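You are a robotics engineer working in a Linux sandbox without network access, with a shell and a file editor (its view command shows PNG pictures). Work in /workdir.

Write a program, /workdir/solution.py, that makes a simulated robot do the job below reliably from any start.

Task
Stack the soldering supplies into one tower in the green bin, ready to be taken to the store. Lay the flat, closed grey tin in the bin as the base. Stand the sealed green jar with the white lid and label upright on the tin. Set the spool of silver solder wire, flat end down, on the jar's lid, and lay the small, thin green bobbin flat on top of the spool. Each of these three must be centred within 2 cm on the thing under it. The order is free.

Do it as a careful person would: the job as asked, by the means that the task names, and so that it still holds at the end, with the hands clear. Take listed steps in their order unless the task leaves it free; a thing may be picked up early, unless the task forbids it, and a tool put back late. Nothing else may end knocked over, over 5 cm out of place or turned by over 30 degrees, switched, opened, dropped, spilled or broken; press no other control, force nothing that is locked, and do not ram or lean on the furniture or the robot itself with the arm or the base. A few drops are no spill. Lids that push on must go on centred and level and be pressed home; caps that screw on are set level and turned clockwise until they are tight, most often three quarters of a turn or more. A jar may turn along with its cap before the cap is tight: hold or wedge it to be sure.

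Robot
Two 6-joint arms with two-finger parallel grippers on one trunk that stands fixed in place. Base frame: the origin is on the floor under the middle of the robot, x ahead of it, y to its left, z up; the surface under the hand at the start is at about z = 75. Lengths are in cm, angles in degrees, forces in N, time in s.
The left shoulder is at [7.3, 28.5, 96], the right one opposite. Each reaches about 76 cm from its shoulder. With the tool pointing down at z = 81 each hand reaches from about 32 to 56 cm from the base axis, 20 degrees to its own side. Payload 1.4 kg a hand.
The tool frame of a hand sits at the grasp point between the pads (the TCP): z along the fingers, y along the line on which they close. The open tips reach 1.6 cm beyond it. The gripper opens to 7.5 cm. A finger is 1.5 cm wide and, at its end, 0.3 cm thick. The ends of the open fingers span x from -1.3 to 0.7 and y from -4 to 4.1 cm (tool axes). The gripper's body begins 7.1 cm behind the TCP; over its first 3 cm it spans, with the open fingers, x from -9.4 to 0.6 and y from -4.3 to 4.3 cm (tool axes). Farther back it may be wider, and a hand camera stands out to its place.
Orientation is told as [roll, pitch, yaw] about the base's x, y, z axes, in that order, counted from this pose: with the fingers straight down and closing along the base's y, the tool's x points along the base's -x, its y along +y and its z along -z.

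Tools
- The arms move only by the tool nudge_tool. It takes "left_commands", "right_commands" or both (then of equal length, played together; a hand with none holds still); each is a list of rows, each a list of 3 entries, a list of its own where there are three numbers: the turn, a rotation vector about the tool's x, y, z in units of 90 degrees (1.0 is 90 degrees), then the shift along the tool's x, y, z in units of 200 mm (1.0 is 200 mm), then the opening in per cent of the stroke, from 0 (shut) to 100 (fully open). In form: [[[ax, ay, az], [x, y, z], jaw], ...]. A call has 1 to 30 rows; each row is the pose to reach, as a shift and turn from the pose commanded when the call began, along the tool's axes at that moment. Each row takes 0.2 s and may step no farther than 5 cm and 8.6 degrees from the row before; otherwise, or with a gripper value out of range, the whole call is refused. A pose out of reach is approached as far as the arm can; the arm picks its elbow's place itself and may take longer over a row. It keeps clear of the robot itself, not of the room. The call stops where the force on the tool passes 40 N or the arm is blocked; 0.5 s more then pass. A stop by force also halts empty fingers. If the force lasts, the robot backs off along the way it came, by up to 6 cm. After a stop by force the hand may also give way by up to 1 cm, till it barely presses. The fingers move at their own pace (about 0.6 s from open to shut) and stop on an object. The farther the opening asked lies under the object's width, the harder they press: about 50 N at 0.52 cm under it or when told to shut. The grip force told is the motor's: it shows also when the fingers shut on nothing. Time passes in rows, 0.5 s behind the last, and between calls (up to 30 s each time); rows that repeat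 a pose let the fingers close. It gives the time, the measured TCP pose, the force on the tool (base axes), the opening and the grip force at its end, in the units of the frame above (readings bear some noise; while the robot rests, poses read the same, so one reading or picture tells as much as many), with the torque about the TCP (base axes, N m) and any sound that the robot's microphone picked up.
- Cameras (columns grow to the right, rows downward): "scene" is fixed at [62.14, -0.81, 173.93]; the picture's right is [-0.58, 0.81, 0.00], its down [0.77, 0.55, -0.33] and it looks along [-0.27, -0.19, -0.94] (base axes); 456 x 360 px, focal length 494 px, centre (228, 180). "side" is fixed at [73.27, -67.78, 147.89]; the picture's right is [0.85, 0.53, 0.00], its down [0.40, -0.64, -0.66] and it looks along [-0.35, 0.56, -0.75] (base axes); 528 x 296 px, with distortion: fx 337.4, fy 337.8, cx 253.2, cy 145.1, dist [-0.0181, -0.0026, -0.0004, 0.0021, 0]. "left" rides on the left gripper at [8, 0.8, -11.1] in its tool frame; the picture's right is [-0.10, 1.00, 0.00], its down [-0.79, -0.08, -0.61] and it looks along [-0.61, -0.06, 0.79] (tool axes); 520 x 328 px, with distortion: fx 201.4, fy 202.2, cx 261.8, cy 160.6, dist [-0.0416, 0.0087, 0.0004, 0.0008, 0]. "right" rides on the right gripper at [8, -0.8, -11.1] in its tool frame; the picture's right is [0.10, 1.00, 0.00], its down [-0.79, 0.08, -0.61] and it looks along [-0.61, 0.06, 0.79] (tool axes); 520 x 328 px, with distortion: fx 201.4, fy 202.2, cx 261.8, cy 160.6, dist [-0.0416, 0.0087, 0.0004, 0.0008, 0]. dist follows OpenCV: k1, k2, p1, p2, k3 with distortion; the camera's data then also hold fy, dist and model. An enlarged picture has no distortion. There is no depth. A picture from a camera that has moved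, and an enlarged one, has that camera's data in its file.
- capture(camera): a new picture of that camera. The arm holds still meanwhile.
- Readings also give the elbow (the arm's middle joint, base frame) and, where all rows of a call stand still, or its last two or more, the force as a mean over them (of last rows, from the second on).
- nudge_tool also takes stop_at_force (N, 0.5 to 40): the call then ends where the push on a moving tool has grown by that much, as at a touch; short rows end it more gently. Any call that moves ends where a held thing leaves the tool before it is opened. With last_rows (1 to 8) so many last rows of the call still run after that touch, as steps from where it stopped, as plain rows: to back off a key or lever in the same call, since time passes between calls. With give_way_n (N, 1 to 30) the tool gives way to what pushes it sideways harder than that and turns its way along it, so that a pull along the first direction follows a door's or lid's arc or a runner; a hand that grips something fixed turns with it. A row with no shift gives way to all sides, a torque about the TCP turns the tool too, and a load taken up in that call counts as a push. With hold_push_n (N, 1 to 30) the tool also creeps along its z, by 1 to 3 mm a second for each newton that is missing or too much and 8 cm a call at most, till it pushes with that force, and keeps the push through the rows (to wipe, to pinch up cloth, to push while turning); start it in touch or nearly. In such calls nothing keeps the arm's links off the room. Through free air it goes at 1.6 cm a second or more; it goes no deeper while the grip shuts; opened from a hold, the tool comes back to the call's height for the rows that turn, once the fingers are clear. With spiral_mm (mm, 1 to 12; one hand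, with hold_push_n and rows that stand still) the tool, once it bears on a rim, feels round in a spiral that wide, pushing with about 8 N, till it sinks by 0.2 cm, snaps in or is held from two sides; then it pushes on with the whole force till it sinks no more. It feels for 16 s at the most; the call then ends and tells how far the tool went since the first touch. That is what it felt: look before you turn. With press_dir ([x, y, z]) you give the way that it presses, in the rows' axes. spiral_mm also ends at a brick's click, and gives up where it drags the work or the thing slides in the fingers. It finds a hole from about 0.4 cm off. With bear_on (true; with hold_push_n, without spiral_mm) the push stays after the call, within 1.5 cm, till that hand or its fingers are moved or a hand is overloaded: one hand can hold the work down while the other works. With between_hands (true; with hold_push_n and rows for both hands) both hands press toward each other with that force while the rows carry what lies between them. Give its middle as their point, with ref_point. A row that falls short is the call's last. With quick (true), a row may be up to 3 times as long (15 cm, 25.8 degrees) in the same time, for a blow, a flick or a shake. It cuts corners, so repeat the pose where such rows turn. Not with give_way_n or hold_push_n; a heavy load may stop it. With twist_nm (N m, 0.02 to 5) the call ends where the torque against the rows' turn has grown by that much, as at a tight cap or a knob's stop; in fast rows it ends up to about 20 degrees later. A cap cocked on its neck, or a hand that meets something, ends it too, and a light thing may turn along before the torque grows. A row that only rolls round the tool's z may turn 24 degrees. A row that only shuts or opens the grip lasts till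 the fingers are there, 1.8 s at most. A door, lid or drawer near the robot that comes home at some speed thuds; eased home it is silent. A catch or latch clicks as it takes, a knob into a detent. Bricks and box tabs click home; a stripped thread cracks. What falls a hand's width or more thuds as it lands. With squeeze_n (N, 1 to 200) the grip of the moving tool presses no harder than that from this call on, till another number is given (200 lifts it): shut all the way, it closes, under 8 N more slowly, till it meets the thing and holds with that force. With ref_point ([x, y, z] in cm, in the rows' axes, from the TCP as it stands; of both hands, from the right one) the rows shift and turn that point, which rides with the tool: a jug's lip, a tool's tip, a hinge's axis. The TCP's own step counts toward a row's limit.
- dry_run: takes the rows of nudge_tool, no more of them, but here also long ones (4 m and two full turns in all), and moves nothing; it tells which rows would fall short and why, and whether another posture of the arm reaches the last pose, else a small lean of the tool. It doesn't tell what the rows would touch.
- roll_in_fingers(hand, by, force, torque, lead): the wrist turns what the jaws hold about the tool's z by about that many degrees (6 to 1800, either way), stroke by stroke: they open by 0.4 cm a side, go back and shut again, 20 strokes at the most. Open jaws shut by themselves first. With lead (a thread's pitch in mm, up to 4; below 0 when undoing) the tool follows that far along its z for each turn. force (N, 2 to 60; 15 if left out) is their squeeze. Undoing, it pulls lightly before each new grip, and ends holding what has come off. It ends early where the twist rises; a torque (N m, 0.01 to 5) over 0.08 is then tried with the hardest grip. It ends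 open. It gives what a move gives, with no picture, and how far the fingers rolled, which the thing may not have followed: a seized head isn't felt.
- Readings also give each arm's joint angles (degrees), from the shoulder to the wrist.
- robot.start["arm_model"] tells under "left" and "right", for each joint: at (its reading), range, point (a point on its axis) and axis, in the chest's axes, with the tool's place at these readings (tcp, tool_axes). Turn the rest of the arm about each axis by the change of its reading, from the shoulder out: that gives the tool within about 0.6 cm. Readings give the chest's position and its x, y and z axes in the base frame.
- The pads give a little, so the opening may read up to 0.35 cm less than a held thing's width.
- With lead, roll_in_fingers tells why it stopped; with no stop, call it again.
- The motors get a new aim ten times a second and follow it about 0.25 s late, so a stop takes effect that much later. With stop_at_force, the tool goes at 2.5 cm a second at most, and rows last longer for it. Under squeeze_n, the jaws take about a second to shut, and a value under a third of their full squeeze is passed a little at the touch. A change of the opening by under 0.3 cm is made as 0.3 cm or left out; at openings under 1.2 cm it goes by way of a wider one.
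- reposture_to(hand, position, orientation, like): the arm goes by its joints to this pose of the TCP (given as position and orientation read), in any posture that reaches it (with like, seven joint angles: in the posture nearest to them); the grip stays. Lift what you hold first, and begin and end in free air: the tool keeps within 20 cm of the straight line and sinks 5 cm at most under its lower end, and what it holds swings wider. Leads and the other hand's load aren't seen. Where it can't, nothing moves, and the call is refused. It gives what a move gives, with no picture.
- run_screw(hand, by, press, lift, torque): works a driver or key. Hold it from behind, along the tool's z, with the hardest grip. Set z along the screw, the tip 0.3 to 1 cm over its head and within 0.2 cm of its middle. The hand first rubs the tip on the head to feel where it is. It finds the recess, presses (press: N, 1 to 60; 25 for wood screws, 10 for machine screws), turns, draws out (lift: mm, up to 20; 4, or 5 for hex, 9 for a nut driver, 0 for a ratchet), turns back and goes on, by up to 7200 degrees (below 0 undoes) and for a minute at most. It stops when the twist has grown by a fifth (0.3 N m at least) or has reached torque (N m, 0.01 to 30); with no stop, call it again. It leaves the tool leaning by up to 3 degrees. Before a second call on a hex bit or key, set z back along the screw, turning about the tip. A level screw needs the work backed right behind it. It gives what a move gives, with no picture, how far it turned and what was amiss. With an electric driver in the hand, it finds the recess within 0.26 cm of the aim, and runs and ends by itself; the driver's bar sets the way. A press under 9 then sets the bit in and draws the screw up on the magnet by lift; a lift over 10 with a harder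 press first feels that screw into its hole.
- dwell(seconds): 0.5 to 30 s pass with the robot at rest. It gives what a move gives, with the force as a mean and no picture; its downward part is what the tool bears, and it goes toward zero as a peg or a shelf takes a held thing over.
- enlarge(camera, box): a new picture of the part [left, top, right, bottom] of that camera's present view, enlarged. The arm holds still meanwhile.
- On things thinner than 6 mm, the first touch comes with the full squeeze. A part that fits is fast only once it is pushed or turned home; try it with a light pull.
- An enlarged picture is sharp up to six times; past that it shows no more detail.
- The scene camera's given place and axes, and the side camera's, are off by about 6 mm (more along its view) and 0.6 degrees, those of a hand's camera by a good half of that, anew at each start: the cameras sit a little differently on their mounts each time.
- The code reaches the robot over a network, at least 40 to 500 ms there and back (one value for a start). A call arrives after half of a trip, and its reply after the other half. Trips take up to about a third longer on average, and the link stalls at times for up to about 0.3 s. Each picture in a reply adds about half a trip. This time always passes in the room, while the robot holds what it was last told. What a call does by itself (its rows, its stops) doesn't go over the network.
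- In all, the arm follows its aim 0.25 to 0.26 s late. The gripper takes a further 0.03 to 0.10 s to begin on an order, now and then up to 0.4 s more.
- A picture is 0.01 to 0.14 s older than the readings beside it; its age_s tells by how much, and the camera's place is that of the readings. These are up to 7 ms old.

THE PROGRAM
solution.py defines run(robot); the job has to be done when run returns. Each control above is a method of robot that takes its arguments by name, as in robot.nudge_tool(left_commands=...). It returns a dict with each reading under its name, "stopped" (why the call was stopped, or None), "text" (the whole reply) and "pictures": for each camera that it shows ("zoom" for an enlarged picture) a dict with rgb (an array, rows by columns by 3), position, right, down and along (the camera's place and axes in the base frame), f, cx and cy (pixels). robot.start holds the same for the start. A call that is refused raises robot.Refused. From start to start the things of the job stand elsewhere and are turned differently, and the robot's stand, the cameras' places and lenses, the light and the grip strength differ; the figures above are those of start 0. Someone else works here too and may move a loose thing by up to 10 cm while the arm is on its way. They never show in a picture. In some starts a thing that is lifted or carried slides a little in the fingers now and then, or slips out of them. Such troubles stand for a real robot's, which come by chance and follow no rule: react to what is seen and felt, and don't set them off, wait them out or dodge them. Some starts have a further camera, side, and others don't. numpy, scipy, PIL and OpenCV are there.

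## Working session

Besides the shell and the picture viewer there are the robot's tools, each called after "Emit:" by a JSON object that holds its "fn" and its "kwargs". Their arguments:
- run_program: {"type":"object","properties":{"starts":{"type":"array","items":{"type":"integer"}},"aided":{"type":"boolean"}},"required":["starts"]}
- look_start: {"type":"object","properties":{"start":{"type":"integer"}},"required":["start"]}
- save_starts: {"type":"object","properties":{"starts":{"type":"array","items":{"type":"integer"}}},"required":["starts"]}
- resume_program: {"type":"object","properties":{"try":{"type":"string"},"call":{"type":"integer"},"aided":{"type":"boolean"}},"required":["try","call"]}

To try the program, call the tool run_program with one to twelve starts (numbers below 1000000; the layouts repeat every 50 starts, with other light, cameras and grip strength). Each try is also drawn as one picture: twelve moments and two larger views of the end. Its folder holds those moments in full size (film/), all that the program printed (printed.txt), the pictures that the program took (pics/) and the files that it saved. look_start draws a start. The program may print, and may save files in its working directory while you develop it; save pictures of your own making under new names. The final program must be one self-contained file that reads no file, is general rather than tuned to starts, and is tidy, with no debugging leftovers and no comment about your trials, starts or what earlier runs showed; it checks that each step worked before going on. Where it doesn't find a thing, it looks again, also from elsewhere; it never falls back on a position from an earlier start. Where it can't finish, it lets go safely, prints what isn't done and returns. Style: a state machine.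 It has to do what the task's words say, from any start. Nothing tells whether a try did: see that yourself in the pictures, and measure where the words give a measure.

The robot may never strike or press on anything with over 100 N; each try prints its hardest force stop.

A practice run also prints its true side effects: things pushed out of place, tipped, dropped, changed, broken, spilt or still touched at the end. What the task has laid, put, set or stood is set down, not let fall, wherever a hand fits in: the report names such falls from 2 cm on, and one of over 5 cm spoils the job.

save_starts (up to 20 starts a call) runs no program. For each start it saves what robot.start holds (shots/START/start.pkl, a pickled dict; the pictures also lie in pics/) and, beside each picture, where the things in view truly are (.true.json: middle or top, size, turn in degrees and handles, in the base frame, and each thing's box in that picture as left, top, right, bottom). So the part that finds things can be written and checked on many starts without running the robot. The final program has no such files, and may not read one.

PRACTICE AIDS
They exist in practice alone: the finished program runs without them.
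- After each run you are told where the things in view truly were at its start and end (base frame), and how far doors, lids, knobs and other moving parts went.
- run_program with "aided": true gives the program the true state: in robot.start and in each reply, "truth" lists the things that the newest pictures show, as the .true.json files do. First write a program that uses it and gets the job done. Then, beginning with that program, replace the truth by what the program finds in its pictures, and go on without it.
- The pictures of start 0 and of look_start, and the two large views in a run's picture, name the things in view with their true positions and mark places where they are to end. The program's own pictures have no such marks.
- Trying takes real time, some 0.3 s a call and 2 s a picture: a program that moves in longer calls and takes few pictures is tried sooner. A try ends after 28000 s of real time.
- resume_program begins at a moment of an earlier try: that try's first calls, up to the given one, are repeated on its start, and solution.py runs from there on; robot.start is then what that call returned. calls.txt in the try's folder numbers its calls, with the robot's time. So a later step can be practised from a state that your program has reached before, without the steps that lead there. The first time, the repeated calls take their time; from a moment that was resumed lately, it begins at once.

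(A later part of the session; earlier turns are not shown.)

Emit:
{"fn": "run_program", "kwargs": {"starts": [80038,80101,80202,80304,80405,80507,80608,80709,80812,80916,81018,81120]}}

```text
start 80038: the program ran to its end; ended at 304 s after 148 calls; force stops 0; side effects: none; picture: runs/046_start80038/film.png
truly, at the start (base frame, cm): desiccant tin middle [55.0, 3.9, 75.7], turned -125.0 degrees; green pass bin 901 top [55.0, 22.8, 75.4], turned -86.0 degrees; cold paste jar middle [37.0, 20.8, 78.0], turned -30.0 degrees; solder spool middle [28.8, 39.4, 77.0], turned -67.0 degrees; solder wick bobbin middle [45.1, 7.7, 75.4], turned -161.0 degrees; lid middle [37.0, 20.8, 80.6], turned -30.0 degrees; green pass bin middle [55.0, 22.8, 78.0], turned -86.0 degrees; small transformer middle [50.3, 54.4, 77.7], turned -88.0 degrees; pin headers box middle [50.0, -70.0, 78.0], turned -60.0 degrees; black antistatic tray middle [50.0, 57.8, 76.2], turned -83.0 degrees
truly, at the end (base frame, cm): desiccant tin middle [53.3, 22.8, 76.1], turned -175.0 degrees; cold paste jar middle [53.1, 23.0, 79.8], turned -23.0 degrees; solder spool middle [53.0, 23.0, 85.1], turned -127.0 degrees; solder wick bobbin middle [53.1, 23.2, 87.6], turned -95.0 degrees; small transformer middle [50.3, 54.4, 77.7], turned -88.0 degrees; small transformer middle [49.8, 61.3, 77.7], turned -79.0 degrees; black antistatic tray middle [50.0, 57.8, 76.2], turned -83.0 degrees; pin headers box middle [50.0, -70.0, 78.0], turned -60.0 degrees; lid middle [53.1, 23.0, 82.4], turned -23.0 degrees; green pass bin middle [55.0, 22.8, 78.0], turned -86.0 degrees
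RESULT RAKE bank 0.0 from [61.4  4.1] planned [-1.8  3.9] got [-1.7  4. ]
The tower stands in the bin.

start 80101: the program ran to its end; ended at 277 s after 143 calls; force stops 0; side effects: none; picture: runs/046_start80101/film.png
truly, at the start (base frame, cm): desiccant tin middle [69.7, -13.3, 75.7], turned 42.0 degrees; green pass bin 901 top [61.2, 5.0, 75.4], turned -86.0 degrees; cold paste jar middle [43.2, 3.0, 78.0], turned -30.0 degrees; solder spool middle [35.0, 20.0, 77.0], turned 7.0 degrees; solder wick bobbin middle [35.6, -14.9, 75.4], turned 22.0 degrees; lid middle [43.2, 3.0, 80.6], turned -30.0 degrees; green pass bin middle [61.2, 5.0, 78.0], turned -86.0 degrees; small transformer middle [56.5, 36.6, 77.7], turned -88.0 degrees; black antistatic tray middle [56.2, 40.0, 76.2], turned -83.0 degrees; small transformer middle [56.0, 43.5, 77.7], turned -79.0 degrees
truly, at the end (base frame, cm): desiccant tin middle [59.7, 5.1, 76.1], turned 3.0 degrees; green pass bin 901 top [61.2, 5.0, 75.4], turned -86.0 degrees; cold paste jar middle [59.6, 5.3, 79.8], turned 17.0 degrees; solder spool middle [59.6, 5.2, 85.1], turned 21.0 degrees; solder wick bobbin middle [59.4, 5.4, 87.6], turned 69.0 degrees; small transformer middle [56.0, 43.5, 77.7], turned -79.0 degrees; pin headers box middle [50.0, -70.0, 78.0], turned -60.0 degrees; black antistatic tray middle [56.2, 40.0, 76.2], turned -83.0 degrees; small transformer middle [56.5, 36.6, 77.7], turned -88.0 degrees
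RESULT RAKE bank -52.0 from [ 70.4 -13.5] planned [-6.4 -4.1] got [-7.1 -5.5]
The tower stands in the bin.

start 80202: the program ran to its end; ended at 199 s after 106 calls; force stops 0; side effects: none; picture: runs/046_start80202/film.png
truly, at the start (base frame, cm): desiccant tin middle [53.3, -36.4, 75.7], turned 89.0 degrees; green pass bin 901 top [55.0, -10.2, 75.4], turned -86.0 degrees; cold paste jar middle [37.0, -12.2, 78.0], turned -30.0 degrees; solder spool middle [34.0, 5.9, 77.0], turned -85.0 degrees; solder wick bobbin middle [31.8, -35.4, 75.4], turned 130.0 degrees; lid middle [37.0, -12.2, 80.6], turned -30.0 degrees; green pass bin middle [55.0, -10.2, 78.0], turned -86.0 degrees; small transformer middle [50.3, 21.4, 77.7], turned -88.0 degrees; black antistatic tray middle [50.0, 24.8, 76.2], turned -83.0 degrees; small transformer middle [49.8, 28.3, 77.7], turned -79.0 degrees; pin headers box middle [50.0, -70.0, 78.0], turned -60.0 degrees
truly, at the end (base frame, cm): desiccant tin middle [53.3, -10.2, 76.1], turned -126.0 degrees; green pass bin 901 top [55.0, -10.2, 75.4], turned -86.0 degrees; cold paste jar middle [53.2, -10.4, 79.8], turned -38.0 degrees; solder spool middle [52.9, -10.5, 85.1], turned -116.0 degrees; solder wick bobbin middle [52.6, -10.4, 87.6], turned -164.0 degrees; pin headers box middle [50.0, -70.0, 78.0], turned -60.0 degrees; small transformer middle [49.8, 28.3, 77.7], turned -79.0 degrees; black antistatic tray middle [50.0, 24.8, 76.2], turned -83.0 degrees; small transformer middle [50.3, 21.4, 77.7], turned -88.0 degrees
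The tower stands in the bin.

start 80304: the program ran to its end; ended at 267 s after 141 calls; force stops 0; side effects: none; picture: runs/046_start80304/film.png
truly, at the start (base frame, cm): desiccant tin middle [66.4, -35.9, 75.7], turned 143.0 degrees; green pass bin 901 top [55.0, -15.8, 75.4], turned -86.0 degrees; cold paste jar middle [37.0, -17.8, 78.0], turned -30.0 degrees; solder spool middle [35.2, -4.3, 77.0], turned 156.0 degrees; solder wick bobbin middle [45.6, -32.2, 75.4], turned 139.0 degrees; lid middle [37.0, -17.8, 80.6], turned -30.0 degrees; green pass bin middle [55.0, -15.8, 78.0], turned -86.0 degrees; small transformer middle [50.3, 15.8, 77.7], turned -88.0 degrees; black antistatic tray middle [50.0, 19.2, 76.2], turned -83.0 degrees; small transformer middle [49.8, 22.7, 77.7], turned -79.0 degrees
truly, at the end (base frame, cm): desiccant tin middle [55.2, -15.7, 76.1], turned -116.0 degrees; green pass bin 901 top [55.0, -15.8, 75.4], turned -86.0 degrees; cold paste jar middle [55.2, -15.7, 79.8], turned -50.0 degrees; solder spool middle [55.2, -15.8, 85.1], turned 163.0 degrees; solder wick bobbin middle [55.3, -15.7, 87.6], turned 159.0 degrees; small transformer middle [49.8, 22.7, 77.7], turned -79.0 degrees; pin headers box middle [50.0, -75.0, 78.0], turned -60.0 degrees; black antistatic tray middle [50.0, 19.2, 76.2], turned -83.0 degrees; small transformer middle [50.3, 15.8, 77.7], turned -88.0 degrees
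RESULT RAKE bank 52.0 from [ 67.  -35.8] planned [-7.2 -3.3] got [-7.7 -3.7]
GRASP: the right arm stopped in row 7 (right hand): the held thing left the tool; the commanded pose is now the measured one
The tower stands in the bin.

start 80405: the program ran to its end; ended at 407 s after 220 calls; force stops 0; side effects: none; picture: runs/046_start80405/film.png
truly, at the start (base frame, cm): desiccant tin middle [78.4, -21.2, 75.7], turned -44.0 degrees; green pass bin 901 top [72.1, 5.0, 75.4], turned -86.0 degrees; cold paste jar middle [54.1, 3.0, 78.0], turned -30.0 degrees; solder spool middle [43.7, 14.2, 77.0], turned -101.0 degrees; solder wick bobbin middle [45.7, -4.3, 75.4], turned 160.0 degrees; lid middle [54.1, 3.0, 80.6], turned -30.0 degrees; pin headers box middle [50.0, -70.0, 78.0], turned -60.0 degrees
truly, at the end (base frame, cm): desiccant tin middle [66.4, 4.4, 76.1], turned 3.0 degrees; green pass bin 901 top [69.9, 4.6, 75.4], turned -87.0 degrees; cold paste jar middle [66.5, 4.5, 79.8], turned -26.0 degrees; solder spool middle [66.2, 4.6, 85.1], turned -104.0 degrees; solder wick bobbin middle [66.3, 4.7, 87.6], turned 147.0 degrees; pin headers box middle [50.0, -70.0, 78.0], turned -60.0 degrees; small transformer middle [66.9, 43.5, 77.7], turned -79.0 degrees
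RESULT RAKE bank -60.0 from [ 77.4 -22.3] planned [-0.8 -6.7] got [-2.  -8.2]
RESULT RAKE bank -52.0 from [ 74.7 -30. ] planned [-2.5 -3.7] got [-4.2 -4.3]
RESULT RAKE bank 60.0 from [ 70.5 -34.2] planned [-6.5  4. ] got [-7.1  5.5]
RESULT RAKE bank 52.0 from [ 63.4 -28.7] planned [-4.1  2.6] got [-4.6  4. ]
The tower stands in the bin.

start 80507: the program ran to its end; ended at 170 s after 112 calls; force stops 0; side effects: none; picture: runs/046_start80507/film.png
truly, at the start (base frame, cm): desiccant tin middle [52.1, -16.1, 75.7], turned 91.0 degrees; green pass bin 901 top [55.3, 5.0, 75.4], turned -86.0 degrees; cold paste jar middle [37.3, 3.0, 78.0], turned -30.0 degrees; solder spool middle [36.7, 16.6, 77.0], turned 132.0 degrees; solder wick bobbin middle [41.0, -13.1, 75.4], turned -162.0 degrees; lid middle [37.3, 3.0, 80.6], turned -30.0 degrees; green pass bin middle [55.3, 5.0, 78.0], turned -86.0 degrees; small transformer middle [50.6, 36.6, 77.7], turned -88.0 degrees; black antistatic tray middle [50.3, 40.0, 76.2], turned -83.0 degrees; pin headers box middle [55.0, -70.0, 78.0], turned -60.0 degrees; small transformer middle [50.1, 43.5, 77.7], turned -79.0 degrees
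truly, at the end (base frame, cm): desiccant tin middle [53.6, 5.0, 76.1], turned 54.0 degrees; green pass bin 901 top [55.3, 5.0, 75.4], turned -86.0 degrees; cold paste jar middle [53.7, 4.7, 79.8], turned -40.0 degrees; solder spool middle [53.7, 4.2, 85.1], turned 111.0 degrees; solder wick bobbin middle [53.7, 4.4, 87.6], turned -134.0 degrees; small transformer middle [50.1, 43.5, 77.7], turned -79.0 degrees; black antistatic tray middle [50.3, 40.0, 76.2], turned -83.0 degrees; small transformer middle [50.6, 36.6, 77.7], turned -88.0 degrees; pin headers box middle [55.0, -70.0, 78.0], turned -60.0 degrees
The tower stands in the bin.

start 80608: the program ran to its end; ended at 242 s after 155 calls; force stops 0; side effects: none; picture: runs/046_start80608/film.png
truly, at the start (base frame, cm): desiccant tin middle [57.0, -10.2, 75.7], turned 42.0 degrees; green pass bin 901 top [50.0, 12.3, 75.4], turned -86.0 degrees; cold paste jar middle [32.0, 10.3, 78.0], turned -30.0 degrees; solder spool middle [26.6, 29.0, 77.0], turned -57.0 degrees; solder wick bobbin middle [34.1, -6.7, 75.4], turned -68.0 degrees; lid middle [32.0, 10.3, 80.6], turned -30.0 degrees; green pass bin middle [50.0, 12.3, 78.0], turned -86.0 degrees; small transformer middle [45.3, 43.9, 77.7], turned -88.0 degrees; black antistatic tray middle [45.0, 47.3, 76.2], turned -83.0 degrees; small transformer middle [44.8, 50.8, 77.7], turned -79.0 degrees; pin headers box middle [45.0, -70.0, 78.0], turned -60.0 degrees
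truly, at the end (base frame, cm): desiccant tin middle [50.1, 12.4, 76.1], turned -55.0 degrees; green pass bin 901 top [50.0, 12.3, 75.4], turned -86.0 degrees; cold paste jar middle [49.9, 12.7, 79.8], turned 39.0 degrees; solder spool middle [49.6, 12.7, 85.1], turned -15.0 degrees; solder wick bobbin middle [49.4, 12.9, 87.6], turned -37.0 degrees; small transformer middle [44.8, 50.8, 77.7], turned -79.0 degrees; small transformer middle [45.3, 43.9, 77.7], turned -88.0 degrees; black antistatic tray middle [45.0, 47.3, 76.2], turned -83.0 degrees; pin headers box middle [45.0, -70.0, 78.0], turned -60.0 degrees
GRASP: the left arm stopped in row 8 (left hand): the held thing left the tool; the commanded pose is now the measured one
The tower stands in the bin.

start 80709: the program ran to its end; ended at 265 s after 155 calls; force stops 0; side effects: none; picture: runs/046_start80709/film.png
truly, at the start (base frame, cm): desiccant tin middle [50.1, -15.6, 75.7], turned -3.0 degrees; green pass bin 901 top [58.5, 10.0, 75.4], turned -86.0 degrees; cold paste jar middle [40.5, 8.0, 78.0], turned -30.0 degrees; solder spool middle [36.0, 19.0, 77.0], turned -18.0 degrees; solder wick bobbin middle [33.5, -10.5, 75.4], turned 49.0 degrees; lid middle [40.5, 8.0, 80.6], turned -30.0 degrees; green pass bin middle [58.5, 10.0, 78.0], turned -86.0 degrees; pin headers box middle [50.0, -65.0, 78.0], turned -60.0 degrees; small transformer middle [53.8, 41.6, 77.7], turned -88.0 degrees; black antistatic tray middle [53.5, 45.0, 76.2], turned -83.0 degrees
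truly, at the end (base frame, cm): desiccant tin middle [55.2, 9.7, 76.1], turned 4.0 degrees; green pass bin 901 top [58.5, 10.0, 75.4], turned -86.0 degrees; cold paste jar middle [55.2, 9.9, 79.8], turned -17.0 degrees; solder spool middle [54.9, 9.9, 85.1], turned -24.0 degrees; solder wick bobbin middle [54.8, 10.1, 87.6], turned 82.0 degrees; pin headers box middle [50.0, -65.0, 78.0], turned -60.0 degrees; small transformer middle [53.3, 48.5, 77.7], turned -79.0 degrees; small transformer middle [53.8, 41.6, 77.7], turned -88.0 degrees; black antistatic tray middle [53.5, 45.0, 76.2], turned -83.0 degrees
CARRY: the left arm stopped in row 5 (left hand): the held thing left the tool; the commanded pose is now the measured one
The tower stands in the bin.

start 80812: the program ran to its end; ended at 169 s after 107 calls; force stops 0; side effects: none; picture: runs/046_start80812/film.png
truly, at the start (base frame, cm): desiccant tin middle [35.9, 13.1, 75.7], turned -54.0 degrees; green pass bin 901 top [50.0, 29.6, 75.4], turned -86.0 degrees; cold paste jar middle [32.0, 27.6, 78.0], turned -30.0 degrees; solder spool middle [23.8, 36.9, 77.0], turned 157.0 degrees; solder wick bobbin middle [32.8, 2.6, 75.4], turned -85.0 degrees; lid middle [32.0, 27.6, 80.6], turned -30.0 degrees; green pass bin middle [50.0, 29.6, 78.0], turned -86.0 degrees; pin headers box middle [45.0, -65.0, 78.0], turned -60.0 degrees; small transformer middle [45.3, 61.2, 77.7], turned -88.0 degrees; black antistatic tray middle [45.0, 64.6, 76.2], turned -83.0 degrees; small transformer middle [44.8, 68.1, 77.7], turned -79.0 degrees
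truly, at the end (base frame, cm): desiccant tin middle [48.4, 29.5, 76.1], turned 4.0 degrees; cold paste jar middle [48.2, 29.6, 79.8], turned 5.0 degrees; solder spool middle [48.1, 29.5, 85.1], turned 61.0 degrees; solder wick bobbin middle [48.1, 29.6, 87.6], turned -41.0 degrees; pin headers box middle [45.0, -65.0, 78.0], turned -60.0 degrees; small transformer middle [45.3, 61.2, 77.7], turned -88.0 degrees; black antistatic tray middle [45.0, 64.6, 76.2], turned -83.0 degrees; small transformer middle [44.8, 68.1, 77.7], turned -79.0 degrees; lid middle [48.2, 29.6, 82.4], turned 5.0 degrees; green pass bin middle [50.0, 29.6, 78.0], turned -86.0 degrees
The tower stands in the bin.

start 80916: the program ran to its end; ended at 252 s after 150 calls; force stops 0; side effects: none; picture: runs/046_start80916/film.png
truly, at the start (base frame, cm): desiccant tin middle [62.9, -16.9, 75.7], turned 9.0 degrees; green pass bin 901 top [60.0, 9.2, 75.4], turned -86.0 degrees; cold paste jar middle [42.0, 7.2, 78.0], turned -30.0 degrees; solder spool middle [37.3, 29.3, 77.0], turned 176.0 degrees; solder wick bobbin middle [39.1, -2.6, 75.4], turned 122.0 degrees; lid middle [42.0, 7.2, 80.6], turned -30.0 degrees; green pass bin middle [60.0, 9.2, 78.0], turned -86.0 degrees; small transformer middle [55.3, 40.8, 77.7], turned -88.0 degrees; pin headers box middle [55.0, -75.0, 78.0], turned -60.0 degrees
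truly, at the end (base frame, cm): desiccant tin middle [58.3, 9.1, 76.1], turned -46.0 degrees; green pass bin 901 top [60.0, 9.2, 75.4], turned -86.0 degrees; cold paste jar middle [58.0, 9.5, 79.8], turned -15.0 degrees; solder spool middle [57.6, 9.6, 85.1], turned 155.0 degrees; solder wick bobbin middle [57.4, 9.7, 87.6], turned 145.0 degrees; small transformer middle [54.8, 47.7, 77.7], turned -79.0 degrees; small transformer middle [55.3, 40.8, 77.7], turned -88.0 degrees; black antistatic tray middle [55.0, 44.2, 76.2], turned -83.0 degrees; pin headers box middle [55.0, -75.0, 78.0], turned -60.0 degrees
GRASP: the left arm stopped in row 7 (left hand): the held thing left the tool; the commanded pose is now the measured one
The tower stands in the bin.

start 81018: the program ran to its end; ended at 233 s after 130 calls; force stops 0; side effects: none; picture: runs/046_start81018/film.png
truly, at the start (base frame, cm): desiccant tin middle [59.5, 2.4, 75.7], turned 38.0 degrees; green pass bin 901 top [50.0, 21.8, 75.4], turned -86.0 degrees; cold paste jar middle [32.0, 19.8, 78.0], turned -30.0 degrees; solder spool middle [26.1, 35.5, 77.0], turned 62.0 degrees; solder wick bobbin middle [37.0, -1.2, 75.4], turned -133.0 degrees; lid middle [32.0, 19.8, 80.6], turned -30.0 degrees; green pass bin middle [50.0, 21.8, 78.0], turned -86.0 degrees; small transformer middle [45.3, 53.4, 77.7], turned -88.0 degrees; black antistatic tray middle [45.0, 56.8, 76.2], turned -83.0 degrees; small transformer middle [44.8, 60.3, 77.7], turned -79.0 degrees; pin headers box middle [45.0, -70.0, 78.0], turned -60.0 degrees
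truly, at the end (base frame, cm): desiccant tin middle [48.2, 21.7, 76.1], turned -56.0 degrees; green pass bin 901 top [50.0, 21.8, 75.4], turned -86.0 degrees; cold paste jar middle [47.9, 22.0, 79.8], turned -4.0 degrees; solder spool middle [47.9, 22.0, 85.1], turned -27.0 degrees; solder wick bobbin middle [47.8, 22.1, 87.6], turned -99.0 degrees; small transformer middle [45.3, 53.4, 77.7], turned -88.0 degrees; small transformer middle [44.8, 60.3, 77.7], turned -79.0 degrees; black antistatic tray middle [45.0, 56.8, 76.2], turned -83.0 degrees; pin headers box middle [45.0, -70.0, 78.0], turned -60.0 degrees; lid middle [47.9, 22.0, 82.4], turned -4.0 degrees; green pass bin middle [50.0, 21.8, 78.0], turned -86.0 degrees
The tower stands in the bin.

start 81120: the program ran to its end; ended at 180 s after 111 calls; force stops 0; side effects: none; picture: runs/046_start81120/film.png
truly, at the start (base frame, cm): desiccant tin middle [49.4, -35.4, 75.7], turned 20.0 degrees; green pass bin 901 top [60.0, -13.5, 75.4], turned -86.0 degrees; cold paste jar middle [42.0, -15.5, 78.0], turned -30.0 degrees; solder spool middle [33.3, -4.9, 77.0], turned -162.0 degrees; solder wick bobbin middle [38.8, -23.9, 75.4], turned 3.0 degrees; lid middle [42.0, -15.5, 80.6], turned -30.0 degrees; small transformer middle [55.3, 18.1, 77.7], turned -88.0 degrees; green pass bin middle [60.0, -13.5, 78.0], turned -86.0 degrees; black antistatic tray middle [55.0, 21.5, 76.2], turned -83.0 degrees; small transformer middle [54.8, 25.0, 77.7], turned -79.0 degrees
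truly, at the end (base frame, cm): desiccant tin middle [60.2, -13.5, 76.1], turned 4.0 degrees; green pass bin 901 top [60.0, -13.5, 75.4], turned -86.0 degrees; cold paste jar middle [60.0, -13.7, 79.8], turned -36.0 degrees; solder spool middle [59.3, -14.1, 85.1], turned 174.0 degrees; solder wick bobbin middle [59.3, -14.1, 87.6], turned 10.0 degrees; small transformer middle [54.8, 25.0, 77.7], turned -79.0 degrees; pin headers box middle [55.0, -75.0, 78.0], turned -60.0 degrees
The tower stands in the bin.
```

Emit:
{"fn": "run_program", "kwargs": {"starts": [82006,82110,82213,82314,82415,82517,82621,82722,82823,82924,83026,83128]}}

```text
start 82006: the program ran to its end; ended at 243 s after 139 calls; force stops 0; side effects: none; picture: runs/047_start82006/film.png
truly, at the start (base frame, cm): desiccant tin middle [54.5, 2.0, 75.7], turned 42.0 degrees; green pass bin 901 top [55.0, 17.3, 75.4], turned -86.0 degrees; cold paste jar middle [37.0, 15.3, 78.0], turned -30.0 degrees; solder spool middle [43.2, 33.2, 77.0], turned 87.0 degrees; solder wick bobbin middle [36.4, 4.4, 75.4], turned 149.0 degrees; lid middle [37.0, 15.3, 80.6], turned -30.0 degrees; small transformer middle [50.3, 48.9, 77.7], turned -88.0 degrees; green pass bin middle [55.0, 17.3, 78.0], turned -86.0 degrees; black antistatic tray middle [50.0, 52.3, 76.2], turned -83.0 degrees; small transformer middle [49.8, 55.8, 77.7], turned -79.0 degrees; pin headers box middle [50.0, -70.0, 78.0], turned -60.0 degrees
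truly, at the end (base frame, cm): desiccant tin middle [53.4, 17.3, 76.1], turned -46.0 degrees; green pass bin 901 top [55.0, 17.3, 75.4], turned -86.0 degrees; cold paste jar middle [53.3, 17.6, 79.8], turned -20.0 degrees; solder spool middle [53.2, 17.5, 85.1], turned 22.0 degrees; solder wick bobbin middle [53.1, 17.8, 87.6], turned 174.0 degrees; small transformer middle [50.3, 48.9, 77.7], turned -88.0 degrees; small transformer middle [49.8, 55.8, 77.7], turned -79.0 degrees; black antistatic tray middle [50.0, 52.3, 76.2], turned -83.0 degrees; pin headers box middle [50.0, -70.0, 78.0], turned -60.0 degrees; lid middle [53.3, 17.6, 82.4], turned -20.0 degrees
The tower stands in the bin.

start 82110: the program ran to its end; ended at 170 s after 111 calls; force stops 0; side effects: none; picture: runs/047_start82110/film.png
truly, at the start (base frame, cm): desiccant tin middle [51.1, -25.4, 75.7], turned -41.0 degrees; green pass bin 901 top [55.0, 0.8, 75.4], turned -86.0 degrees; cold paste jar middle [37.0, -1.2, 78.0], turned -30.0 degrees; solder spool middle [36.3, 10.0, 77.0], turned -69.0 degrees; solder wick bobbin middle [35.8, -19.7, 75.4], turned 107.0 degrees; lid middle [37.0, -1.2, 80.6], turned -30.0 degrees; green pass bin middle [55.0, 0.8, 78.0], turned -86.0 degrees; small transformer middle [50.3, 32.4, 77.7], turned -88.0 degrees; pin headers box middle [50.0, -70.0, 78.0], turned -60.0 degrees; black antistatic tray middle [50.0, 35.8, 76.2], turned -83.0 degrees; small transformer middle [49.8, 39.3, 77.7], turned -79.0 degrees
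truly, at the end (base frame, cm): desiccant tin middle [53.3, 1.0, 76.1], turned 63.0 degrees; green pass bin 901 top [55.0, 0.8, 75.4], turned -86.0 degrees; cold paste jar middle [53.2, 0.8, 79.8], turned -39.0 degrees; solder spool middle [53.2, 0.4, 85.1], turned -89.0 degrees; solder wick bobbin middle [53.2, 0.2, 87.6], turned 120.0 degrees; small transformer middle [49.8, 39.3, 77.7], turned -79.0 degrees; black antistatic tray middle [50.0, 35.8, 76.2], turned -83.0 degrees; small transformer middle [50.3, 32.4, 77.7], turned -88.0 degrees; pin headers box middle [50.0, -70.0, 78.0], turned -60.0 degrees
The tower stands in the bin.

start 82213: the program ran to its end; ended at 363 s after 184 calls; force stops 0; side effects: none; picture: runs/047_start82213/film.png
truly, at the start (base frame, cm): desiccant tin middle [61.2, -21.3, 75.7], turned 32.0 degrees; green pass bin 901 top [70.5, 0.0, 75.4], turned -86.0 degrees; cold paste jar middle [52.5, -2.0, 78.0], turned -30.0 degrees; solder spool middle [50.6, 7.2, 77.0], turned -112.0 degrees; solder wick bobbin middle [44.8, -12.8, 75.4], turned -52.0 degrees; lid middle [52.5, -2.0, 80.6], turned -30.0 degrees; green pass bin middle [70.5, 0.0, 78.0], turned -86.0 degrees; small transformer middle [65.8, 31.6, 77.7], turned -88.0 degrees
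truly, at the end (base frame, cm): desiccant tin middle [65.7, 0.0, 76.1], turned 6.0 degrees; green pass bin 901 top [67.5, 0.1, 75.4], turned -84.0 degrees; cold paste jar middle [65.6, -0.3, 79.8], turned -46.0 degrees; solder spool middle [65.7, -0.3, 85.1], turned -133.0 degrees; solder wick bobbin middle [65.5, -0.4, 87.6], turned -44.0 degrees; pin headers box middle [55.0, -75.0, 78.0], turned -60.0 degrees; small transformer middle [65.3, 38.5, 77.7], turned -79.0 degrees
The tower stands in the bin.

start 82314: the program ran to its end; ended at 395 s after 183 calls; force stops 0; side effects: none; picture: runs/047_start82314/film.png
truly, at the start (base frame, cm): desiccant tin middle [59.9, -8.9, 75.7], turned 126.0 degrees; green pass bin 901 top [55.0, 17.4, 75.4], turned -86.0 degrees; cold paste jar middle [37.0, 15.4, 78.0], turned -30.0 degrees; solder spool middle [47.2, 32.5, 77.0], turned 24.0 degrees; solder wick bobbin middle [45.2, -5.2, 75.4], turned -13.0 degrees; lid middle [37.0, 15.4, 80.6], turned -30.0 degrees; green pass bin middle [55.0, 17.4, 78.0], turned -86.0 degrees; small transformer middle [50.3, 49.0, 77.7], turned -88.0 degrees; pin headers box middle [50.0, -70.0, 78.0], turned -60.0 degrees; black antistatic tray middle [50.0, 52.4, 76.2], turned -83.0 degrees; small transformer middle [49.8, 55.9, 77.7], turned -79.0 degrees
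truly, at the end (base frame, cm): desiccant tin middle [55.2, 17.6, 76.1], turned -176.0 degrees; green pass bin 901 top [55.0, 17.4, 75.4], turned -86.0 degrees; cold paste jar middle [55.0, 17.7, 79.8], turned -20.0 degrees; solder spool middle [54.7, 17.7, 85.1], turned 78.0 degrees; solder wick bobbin middle [54.6, 17.8, 87.6], turned 52.0 degrees; small transformer middle [50.3, 49.0, 77.7], turned -88.0 degrees; small transformer middle [49.8, 55.9, 77.7], turned -79.0 degrees; black antistatic tray middle [50.0, 52.4, 76.2], turned -83.0 degrees; pin headers box middle [50.0, -70.0, 78.0], turned -60.0 degrees; lid middle [55.0, 17.7, 82.4], turned -20.0 degrees
CARRY: the left arm stopped in row 7 (left hand): the held thing left the tool; the commanded pose is now the measured one
RESULT RAKE bank 0.0 from [55.1 -5.3] planned [ 2.3 -4.2] got [ 2.3 -2.9]
CARRY: the left arm stopped in row 9 (left hand): the held thing left the tool; the commanded pose is now the measured one
The tower stands in the bin.

start 82415: the program ran to its end; ended at 250 s after 144 calls; force stops 0; side effects: none; picture: runs/047_start82415/film.png
truly, at the start (base frame, cm): desiccant tin middle [45.4, -33.9, 75.7], turned -61.0 degrees; green pass bin 901 top [55.0, -9.6, 75.4], turned -86.0 degrees; cold paste jar middle [37.0, -11.6, 78.0], turned -30.0 degrees; solder spool middle [34.1, 6.6, 77.0], turned 151.0 degrees; solder wick bobbin middle [28.3, -19.4, 75.4], turned 69.0 degrees; lid middle [37.0, -11.6, 80.6], turned -30.0 degrees; small transformer middle [50.3, 22.0, 77.7], turned -88.0 degrees; green pass bin middle [55.0, -9.6, 78.0], turned -86.0 degrees; black antistatic tray middle [50.0, 25.4, 76.2], turned -83.0 degrees; small transformer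 middle [49.8, 28.9, 77.7], turned -79.0 degrees; pin headers box middle [50.0, -70.0, 78.0], turned -60.0 degrees
truly, at the end (base frame, cm): desiccant tin middle [53.2, -9.6, 76.1], turned 5.0 degrees; green pass bin 901 top [55.0, -9.6, 75.4], turned -86.0 degrees; cold paste jar middle [53.2, -9.8, 79.8], turned -36.0 degrees; solder spool middle [53.1, -10.0, 85.1], turned 153.0 degrees; solder wick bobbin middle [53.1, -10.0, 87.6], turned 37.0 degrees; small transformer middle [49.8, 28.9, 77.7], turned -79.0 degrees; pin headers box middle [50.0, -70.0, 78.0], turned -60.0 degrees; black antistatic tray middle [50.0, 25.4, 76.2], turned -83.0 degrees; small transformer middle [50.3, 22.0, 77.7], turned -88.0 degrees
CARRY: the right arm stopped in row 8 (right hand): the held thing left the tool; the commanded pose is now the measured one
CARRY: the right arm stopped in row 5 (right hand): the held thing left the tool; the commanded pose is now the measured one
The tower stands in the bin.

start 82517: the program ran to its end; ended at 262 s after 143 calls; force stops 0; side effects: none; picture: runs/047_start82517/film.png
truly, at the start (base frame, cm): desiccant tin middle [61.8, -5.4, 75.7], turned -97.0 degrees; green pass bin 901 top [55.0, 12.5, 75.4], turned -86.0 degrees; cold paste jar middle [37.0, 10.5, 78.0], turned -30.0 degrees; solder spool middle [35.2, 26.6, 77.0], turned -6.0 degrees; solder wick bobbin middle [41.9, -9.6, 75.4], turned -104.0 degrees; lid middle [37.0, 10.5, 80.6], turned -30.0 degrees; green pass bin middle [55.0, 12.5, 78.0], turned -86.0 degrees; small transformer middle [50.3, 44.1, 77.7], turned -88.0 degrees; pin headers box middle [50.0, -75.0, 78.0], turned -60.0 degrees; black antistatic tray middle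 [50.0, 47.5, 76.2], turned -83.0 degrees
truly, at the end (base frame, cm): desiccant tin middle [53.3, 12.5, 76.1], turned 124.0 degrees; cold paste jar middle [53.2, 12.7, 79.8], turned -18.0 degrees; solder spool middle [52.8, 12.7, 85.1], turned -19.0 degrees; solder wick bobbin middle [52.7, 12.8, 87.6], turned -76.0 degrees; small transformer middle [49.8, 51.0, 77.7], turned -79.0 degrees; small transformer middle [50.3, 44.1, 77.7], turned -88.0 degrees; black antistatic tray middle [50.0, 47.5, 76.2], turned -83.0 degrees; pin headers box middle [50.0, -75.0, 78.0], turned -60.0 degrees
RESULT RAKE bank 52.0 from [61.9 -5.3] planned [-7.9  1.1] got [-8.6  2.5]
The tower stands in the bin.

start 82621: the program ran to its end; ended at 234 s after 121 calls; force stops 0; side effects: none; picture: runs/047_start82621/film.png
truly, at the start (base frame, cm): desiccant tin middle [71.0, -27.6, 75.7], turned -158.0 degrees; green pass bin 901 top [60.0, -7.5, 75.4], turned -86.0 degrees; cold paste jar middle [42.0, -9.5, 78.0], turned -30.0 degrees; solder spool middle [36.9, 12.3, 77.0], turned -12.0 degrees; solder wick bobbin middle [38.6, -34.0, 75.4], turned 158.0 degrees; lid middle [42.0, -9.5, 80.6], turned -30.0 degrees; small transformer middle [55.3, 24.1, 77.7], turned -88.0 degrees; black antistatic tray middle [55.0, 27.5, 76.2], turned -83.0 degrees; small transformer middle [54.8, 31.0, 77.7], turned -79.0 degrees; green pass bin middle [60.0, -7.5, 78.0], turned -86.0 degrees
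truly, at the end (base frame, cm): desiccant tin middle [58.2, -7.5, 76.1], turned -176.0 degrees; green pass bin 901 top [60.0, -7.5, 75.4], turned -86.0 degrees; cold paste jar middle [58.2, -7.8, 79.8], turned -35.0 degrees; solder spool middle [58.1, -7.8, 85.1], turned -45.0 degrees; solder wick bobbin middle [58.2, -7.8, 87.6], turned -172.0 degrees; pin headers box middle [55.0, -65.0, 78.0], turned -60.0 degrees; small transformer middle [54.8, 31.0, 77.7], turned -79.0 degrees; black antistatic tray middle [55.0, 27.5, 76.2], turned -83.0 degrees; small transformer middle [55.3, 24.1, 77.7], turned -88.0 degrees
RESULT RAKE bank -52.0 from [ 70.3 -27.6] planned [-7.4 -1.8] got [-8.4 -2.9]
The tower stands in the bin.

start 82722: the program ran to its end; ended at 278 s after 147 calls; force stops 0; side effects: none; picture: runs/047_start82722/film.png
truly, at the start (base frame, cm): desiccant tin middle [64.0, 1.3, 75.7], turned 51.0 degrees; green pass bin 901 top [55.0, 18.7, 75.4], turned -86.0 degrees; cold paste jar middle [37.0, 16.7, 78.0], turned -30.0 degrees; solder spool middle [30.8, 33.4, 77.0], turned -146.0 degrees; solder wick bobbin middle [44.8, -8.1, 75.4], turned -102.0 degrees; lid middle [37.0, 16.7, 80.6], turned -30.0 degrees; green pass bin middle [55.0, 18.7, 78.0], turned -86.0 degrees; small transformer middle [50.3, 50.3, 77.7], turned -88.0 degrees; black antistatic tray middle [50.0, 53.7, 76.2], turned -83.0 degrees; small transformer middle [49.8, 57.2, 77.7], turned -79.0 degrees
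truly, at the end (base frame, cm): desiccant tin middle [55.2, 18.9, 76.1], turned -56.0 degrees; green pass bin 901 top [55.0, 18.7, 75.4], turned -86.0 degrees; cold paste jar middle [55.0, 19.0, 79.8], turned -20.0 degrees; solder spool middle [54.9, 18.9, 85.1], turned 149.0 degrees; solder wick bobbin middle [54.7, 19.0, 87.6], turned -69.0 degrees; small transformer middle [50.3, 50.3, 77.7], turned -88.0 degrees; small transformer middle [49.8, 57.2, 77.7], turned -79.0 degrees; black antistatic tray middle [50.0, 53.7, 76.2], turned -83.0 degrees; pin headers box middle [50.0, -75.0, 78.0], turned -60.0 degrees; lid middle [55.0, 19.0, 82.4], turned -20.0 degrees
RESULT RAKE bank 52.0 from [63.   0.6] planned [-3.5 -3.3] got [-3.1 -4.1]
The tower stands in the bin.

start 82823: the program ran to its end; ended at 172 s after 106 calls; force stops 0; side effects: none; picture: runs/047_start82823/film.png
truly, at the start (base frame, cm): desiccant tin middle [56.3, -16.8, 75.7], turned 25.0 degrees; green pass bin 901 top [55.0, -2.4, 75.4], turned -86.0 degrees; cold paste jar middle [37.0, -4.4, 78.0], turned -30.0 degrees; solder spool middle [41.3, 12.9, 77.0], turned 158.0 degrees; solder wick bobbin middle [44.3, -25.7, 75.4], turned -69.0 degrees; lid middle [37.0, -4.4, 80.6], turned -30.0 degrees; green pass bin middle [55.0, -2.4, 78.0], turned -86.0 degrees; small transformer middle [50.3, 29.2, 77.7], turned -88.0 degrees; black antistatic tray middle [50.0, 32.6, 76.2], turned -83.0 degrees; small transformer middle [49.8, 36.1, 77.7], turned -79.0 degrees
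truly, at the end (base frame, cm): desiccant tin middle [53.4, -2.3, 76.1], turned 63.0 degrees; green pass bin 901 top [55.0, -2.4, 75.4], turned -86.0 degrees; cold paste jar middle [53.2, -2.6, 79.8], turned -42.0 degrees; solder spool middle [53.1, -2.7, 85.1], turned 138.0 degrees; solder wick bobbin middle [53.4, -2.5, 87.6], turned -45.0 degrees; small transformer middle [49.8, 36.1, 77.7], turned -79.0 degrees; pin headers box middle [50.0, -65.0, 78.0], turned -60.0 degrees; black antistatic tray middle [50.0, 32.6, 76.2], turned -83.0 degrees; small transformer middle [50.3, 29.2, 77.7], turned -88.0 degrees
The tower stands in the bin.

start 82924: the program ran to its end; ended at 187 s after 112 calls; force stops 0; side effects: none; picture: runs/047_start82924/film.png
truly, at the start (base frame, cm): desiccant tin middle [59.8, -25.6, 75.7], turned 29.0 degrees; green pass bin 901 top [55.0, -4.2, 75.4], turned -86.0 degrees; cold paste jar middle [37.0, -6.2, 78.0], turned -30.0 degrees; solder spool middle [37.9, 7.1, 77.0], turned -117.0 degrees; solder wick bobbin middle [30.2, -31.2, 75.4], turned 93.0 degrees; lid middle [37.0, -6.2, 80.6], turned -30.0 degrees; green pass bin middle [55.0, -4.2, 78.0], turned -86.0 degrees; small transformer middle [50.3, 27.4, 77.7], turned -88.0 degrees; black antistatic tray middle [50.0, 30.8, 76.2], turned -83.0 degrees; small transformer middle [49.8, 34.3, 77.7], turned -79.0 degrees
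truly, at the end (base frame, cm): desiccant tin middle [55.4, -4.3, 76.1], turned 63.0 degrees; green pass bin 901 top [55.0, -4.2, 75.4], turned -86.0 degrees; cold paste jar middle [55.3, -4.4, 79.8], turned -40.0 degrees; solder spool middle [55.1, -4.6, 85.1], turned -146.0 degrees; solder wick bobbin middle [54.9, -4.4, 87.6], turned 81.0 degrees; small transformer middle [49.8, 34.3, 77.7], turned -79.0 degrees; black antistatic tray middle [50.0, 30.8, 76.2], turned -83.0 degrees; small transformer middle [50.3, 27.4, 77.7], turned -88.0 degrees; pin headers box middle [50.0, -75.0, 78.0], turned -60.0 degrees
The tower stands in the bin.

start 83026: the program ran to its end; ended at 229 s after 131 calls; force stops 0; side effects: none; picture: runs/047_start83026/film.png
truly, at the start (base frame, cm): desiccant tin middle [49.4, -11.7, 75.7], turned -40.0 degrees; green pass bin 901 top [55.0, 17.3, 75.4], turned -86.0 degrees; cold paste jar middle [37.0, 15.3, 78.0], turned -30.0 degrees; solder spool middle [36.6, 31.5, 77.0], turned 73.0 degrees; solder wick bobbin middle [37.1, -9.6, 75.4], turned -62.0 degrees; lid middle [37.0, 15.3, 80.6], turned -30.0 degrees; green pass bin middle [55.0, 17.3, 78.0], turned -86.0 degrees; small transformer middle [50.3, 48.9, 77.7], turned -88.0 degrees; black antistatic tray middle [50.0, 52.3, 76.2], turned -83.0 degrees; pin headers box middle [50.0, -65.0, 78.0], turned -60.0 degrees; small transformer middle [49.8, 55.8, 77.7], turned -79.0 degrees
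truly, at the end (base frame, cm): desiccant tin middle [53.6, 17.1, 76.1], turned -56.0 degrees; green pass bin 901 top [55.0, 17.3, 75.4], turned -86.0 degrees; cold paste jar middle [53.4, 17.3, 79.8], turned -33.0 degrees; solder spool middle [53.2, 17.2, 85.1], turned 72.0 degrees; solder wick bobbin middle [52.9, 17.4, 87.6], turned -26.0 degrees; small transformer middle [50.3, 48.9, 77.7], turned -88.0 degrees; small transformer middle [49.8, 55.8, 77.7], turned -79.0 degrees; black antistatic tray middle [50.0, 52.3, 76.2], turned -83.0 degrees; pin headers box middle [50.0, -65.0, 78.0], turned -60.0 degrees; lid middle [53.4, 17.3, 82.4], turned -33.0 degrees
CARRY: the left arm stopped in row 5 (left hand): the held thing left the tool; the commanded pose is now the measured one
The tower stands in the bin.

start 83128: the program ran to its end; ended at 197 s after 120 calls; force stops 0; side effects: none; picture: runs/047_start83128/film.png
truly, at the start (base frame, cm): desiccant tin middle [55.6, -6.4, 75.7], turned -95.0 degrees; green pass bin 901 top [50.0, 18.8, 75.4], turned -86.0 degrees; cold paste jar middle [32.0, 16.8, 78.0], turned -30.0 degrees; solder spool middle [33.7, 31.9, 77.0], turned 57.0 degrees; solder wick bobbin middle [40.0, 2.6, 75.4], turned -37.0 degrees; lid middle [32.0, 16.8, 80.6], turned -30.0 degrees; green pass bin middle [50.0, 18.8, 78.0], turned -86.0 degrees; small transformer middle [45.3, 50.4, 77.7], turned -88.0 degrees; black antistatic tray middle [45.0, 53.8, 76.2], turned -83.0 degrees; pin headers box middle [45.0, -70.0, 78.0], turned -60.0 degrees; small transformer middle [44.8, 57.3, 77.7], turned -79.0 degrees
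truly, at the end (base frame, cm): desiccant tin middle [50.3, 19.0, 76.1], turned -56.0 degrees; green pass bin 901 top [50.0, 18.8, 75.4], turned -86.0 degrees; cold paste jar middle [50.1, 19.2, 79.8], turned -17.0 degrees; solder spool middle [49.9, 19.1, 85.1], turned 54.0 degrees; solder wick bobbin middle [49.7, 19.3, 87.6], turned 4.0 degrees; small transformer middle [45.3, 50.4, 77.7], turned -88.0 degrees; small transformer middle [44.8, 57.3, 77.7], turned -79.0 degrees; black antistatic tray middle [45.0, 53.8, 76.2], turned -83.0 degrees; pin headers box middle [45.0, -70.0, 78.0], turned -60.0 degrees; lid middle [50.1, 19.2, 82.4], turned -17.0 degrees; green pass bin middle [50.0, 18.8, 78.0], turned -86.0 degrees
RESULT RAKE bank -40.0 from [55.6 -7. ] planned [-4.3  1. ] got [-6.1  0.6]
The tower stands in the bin.
```

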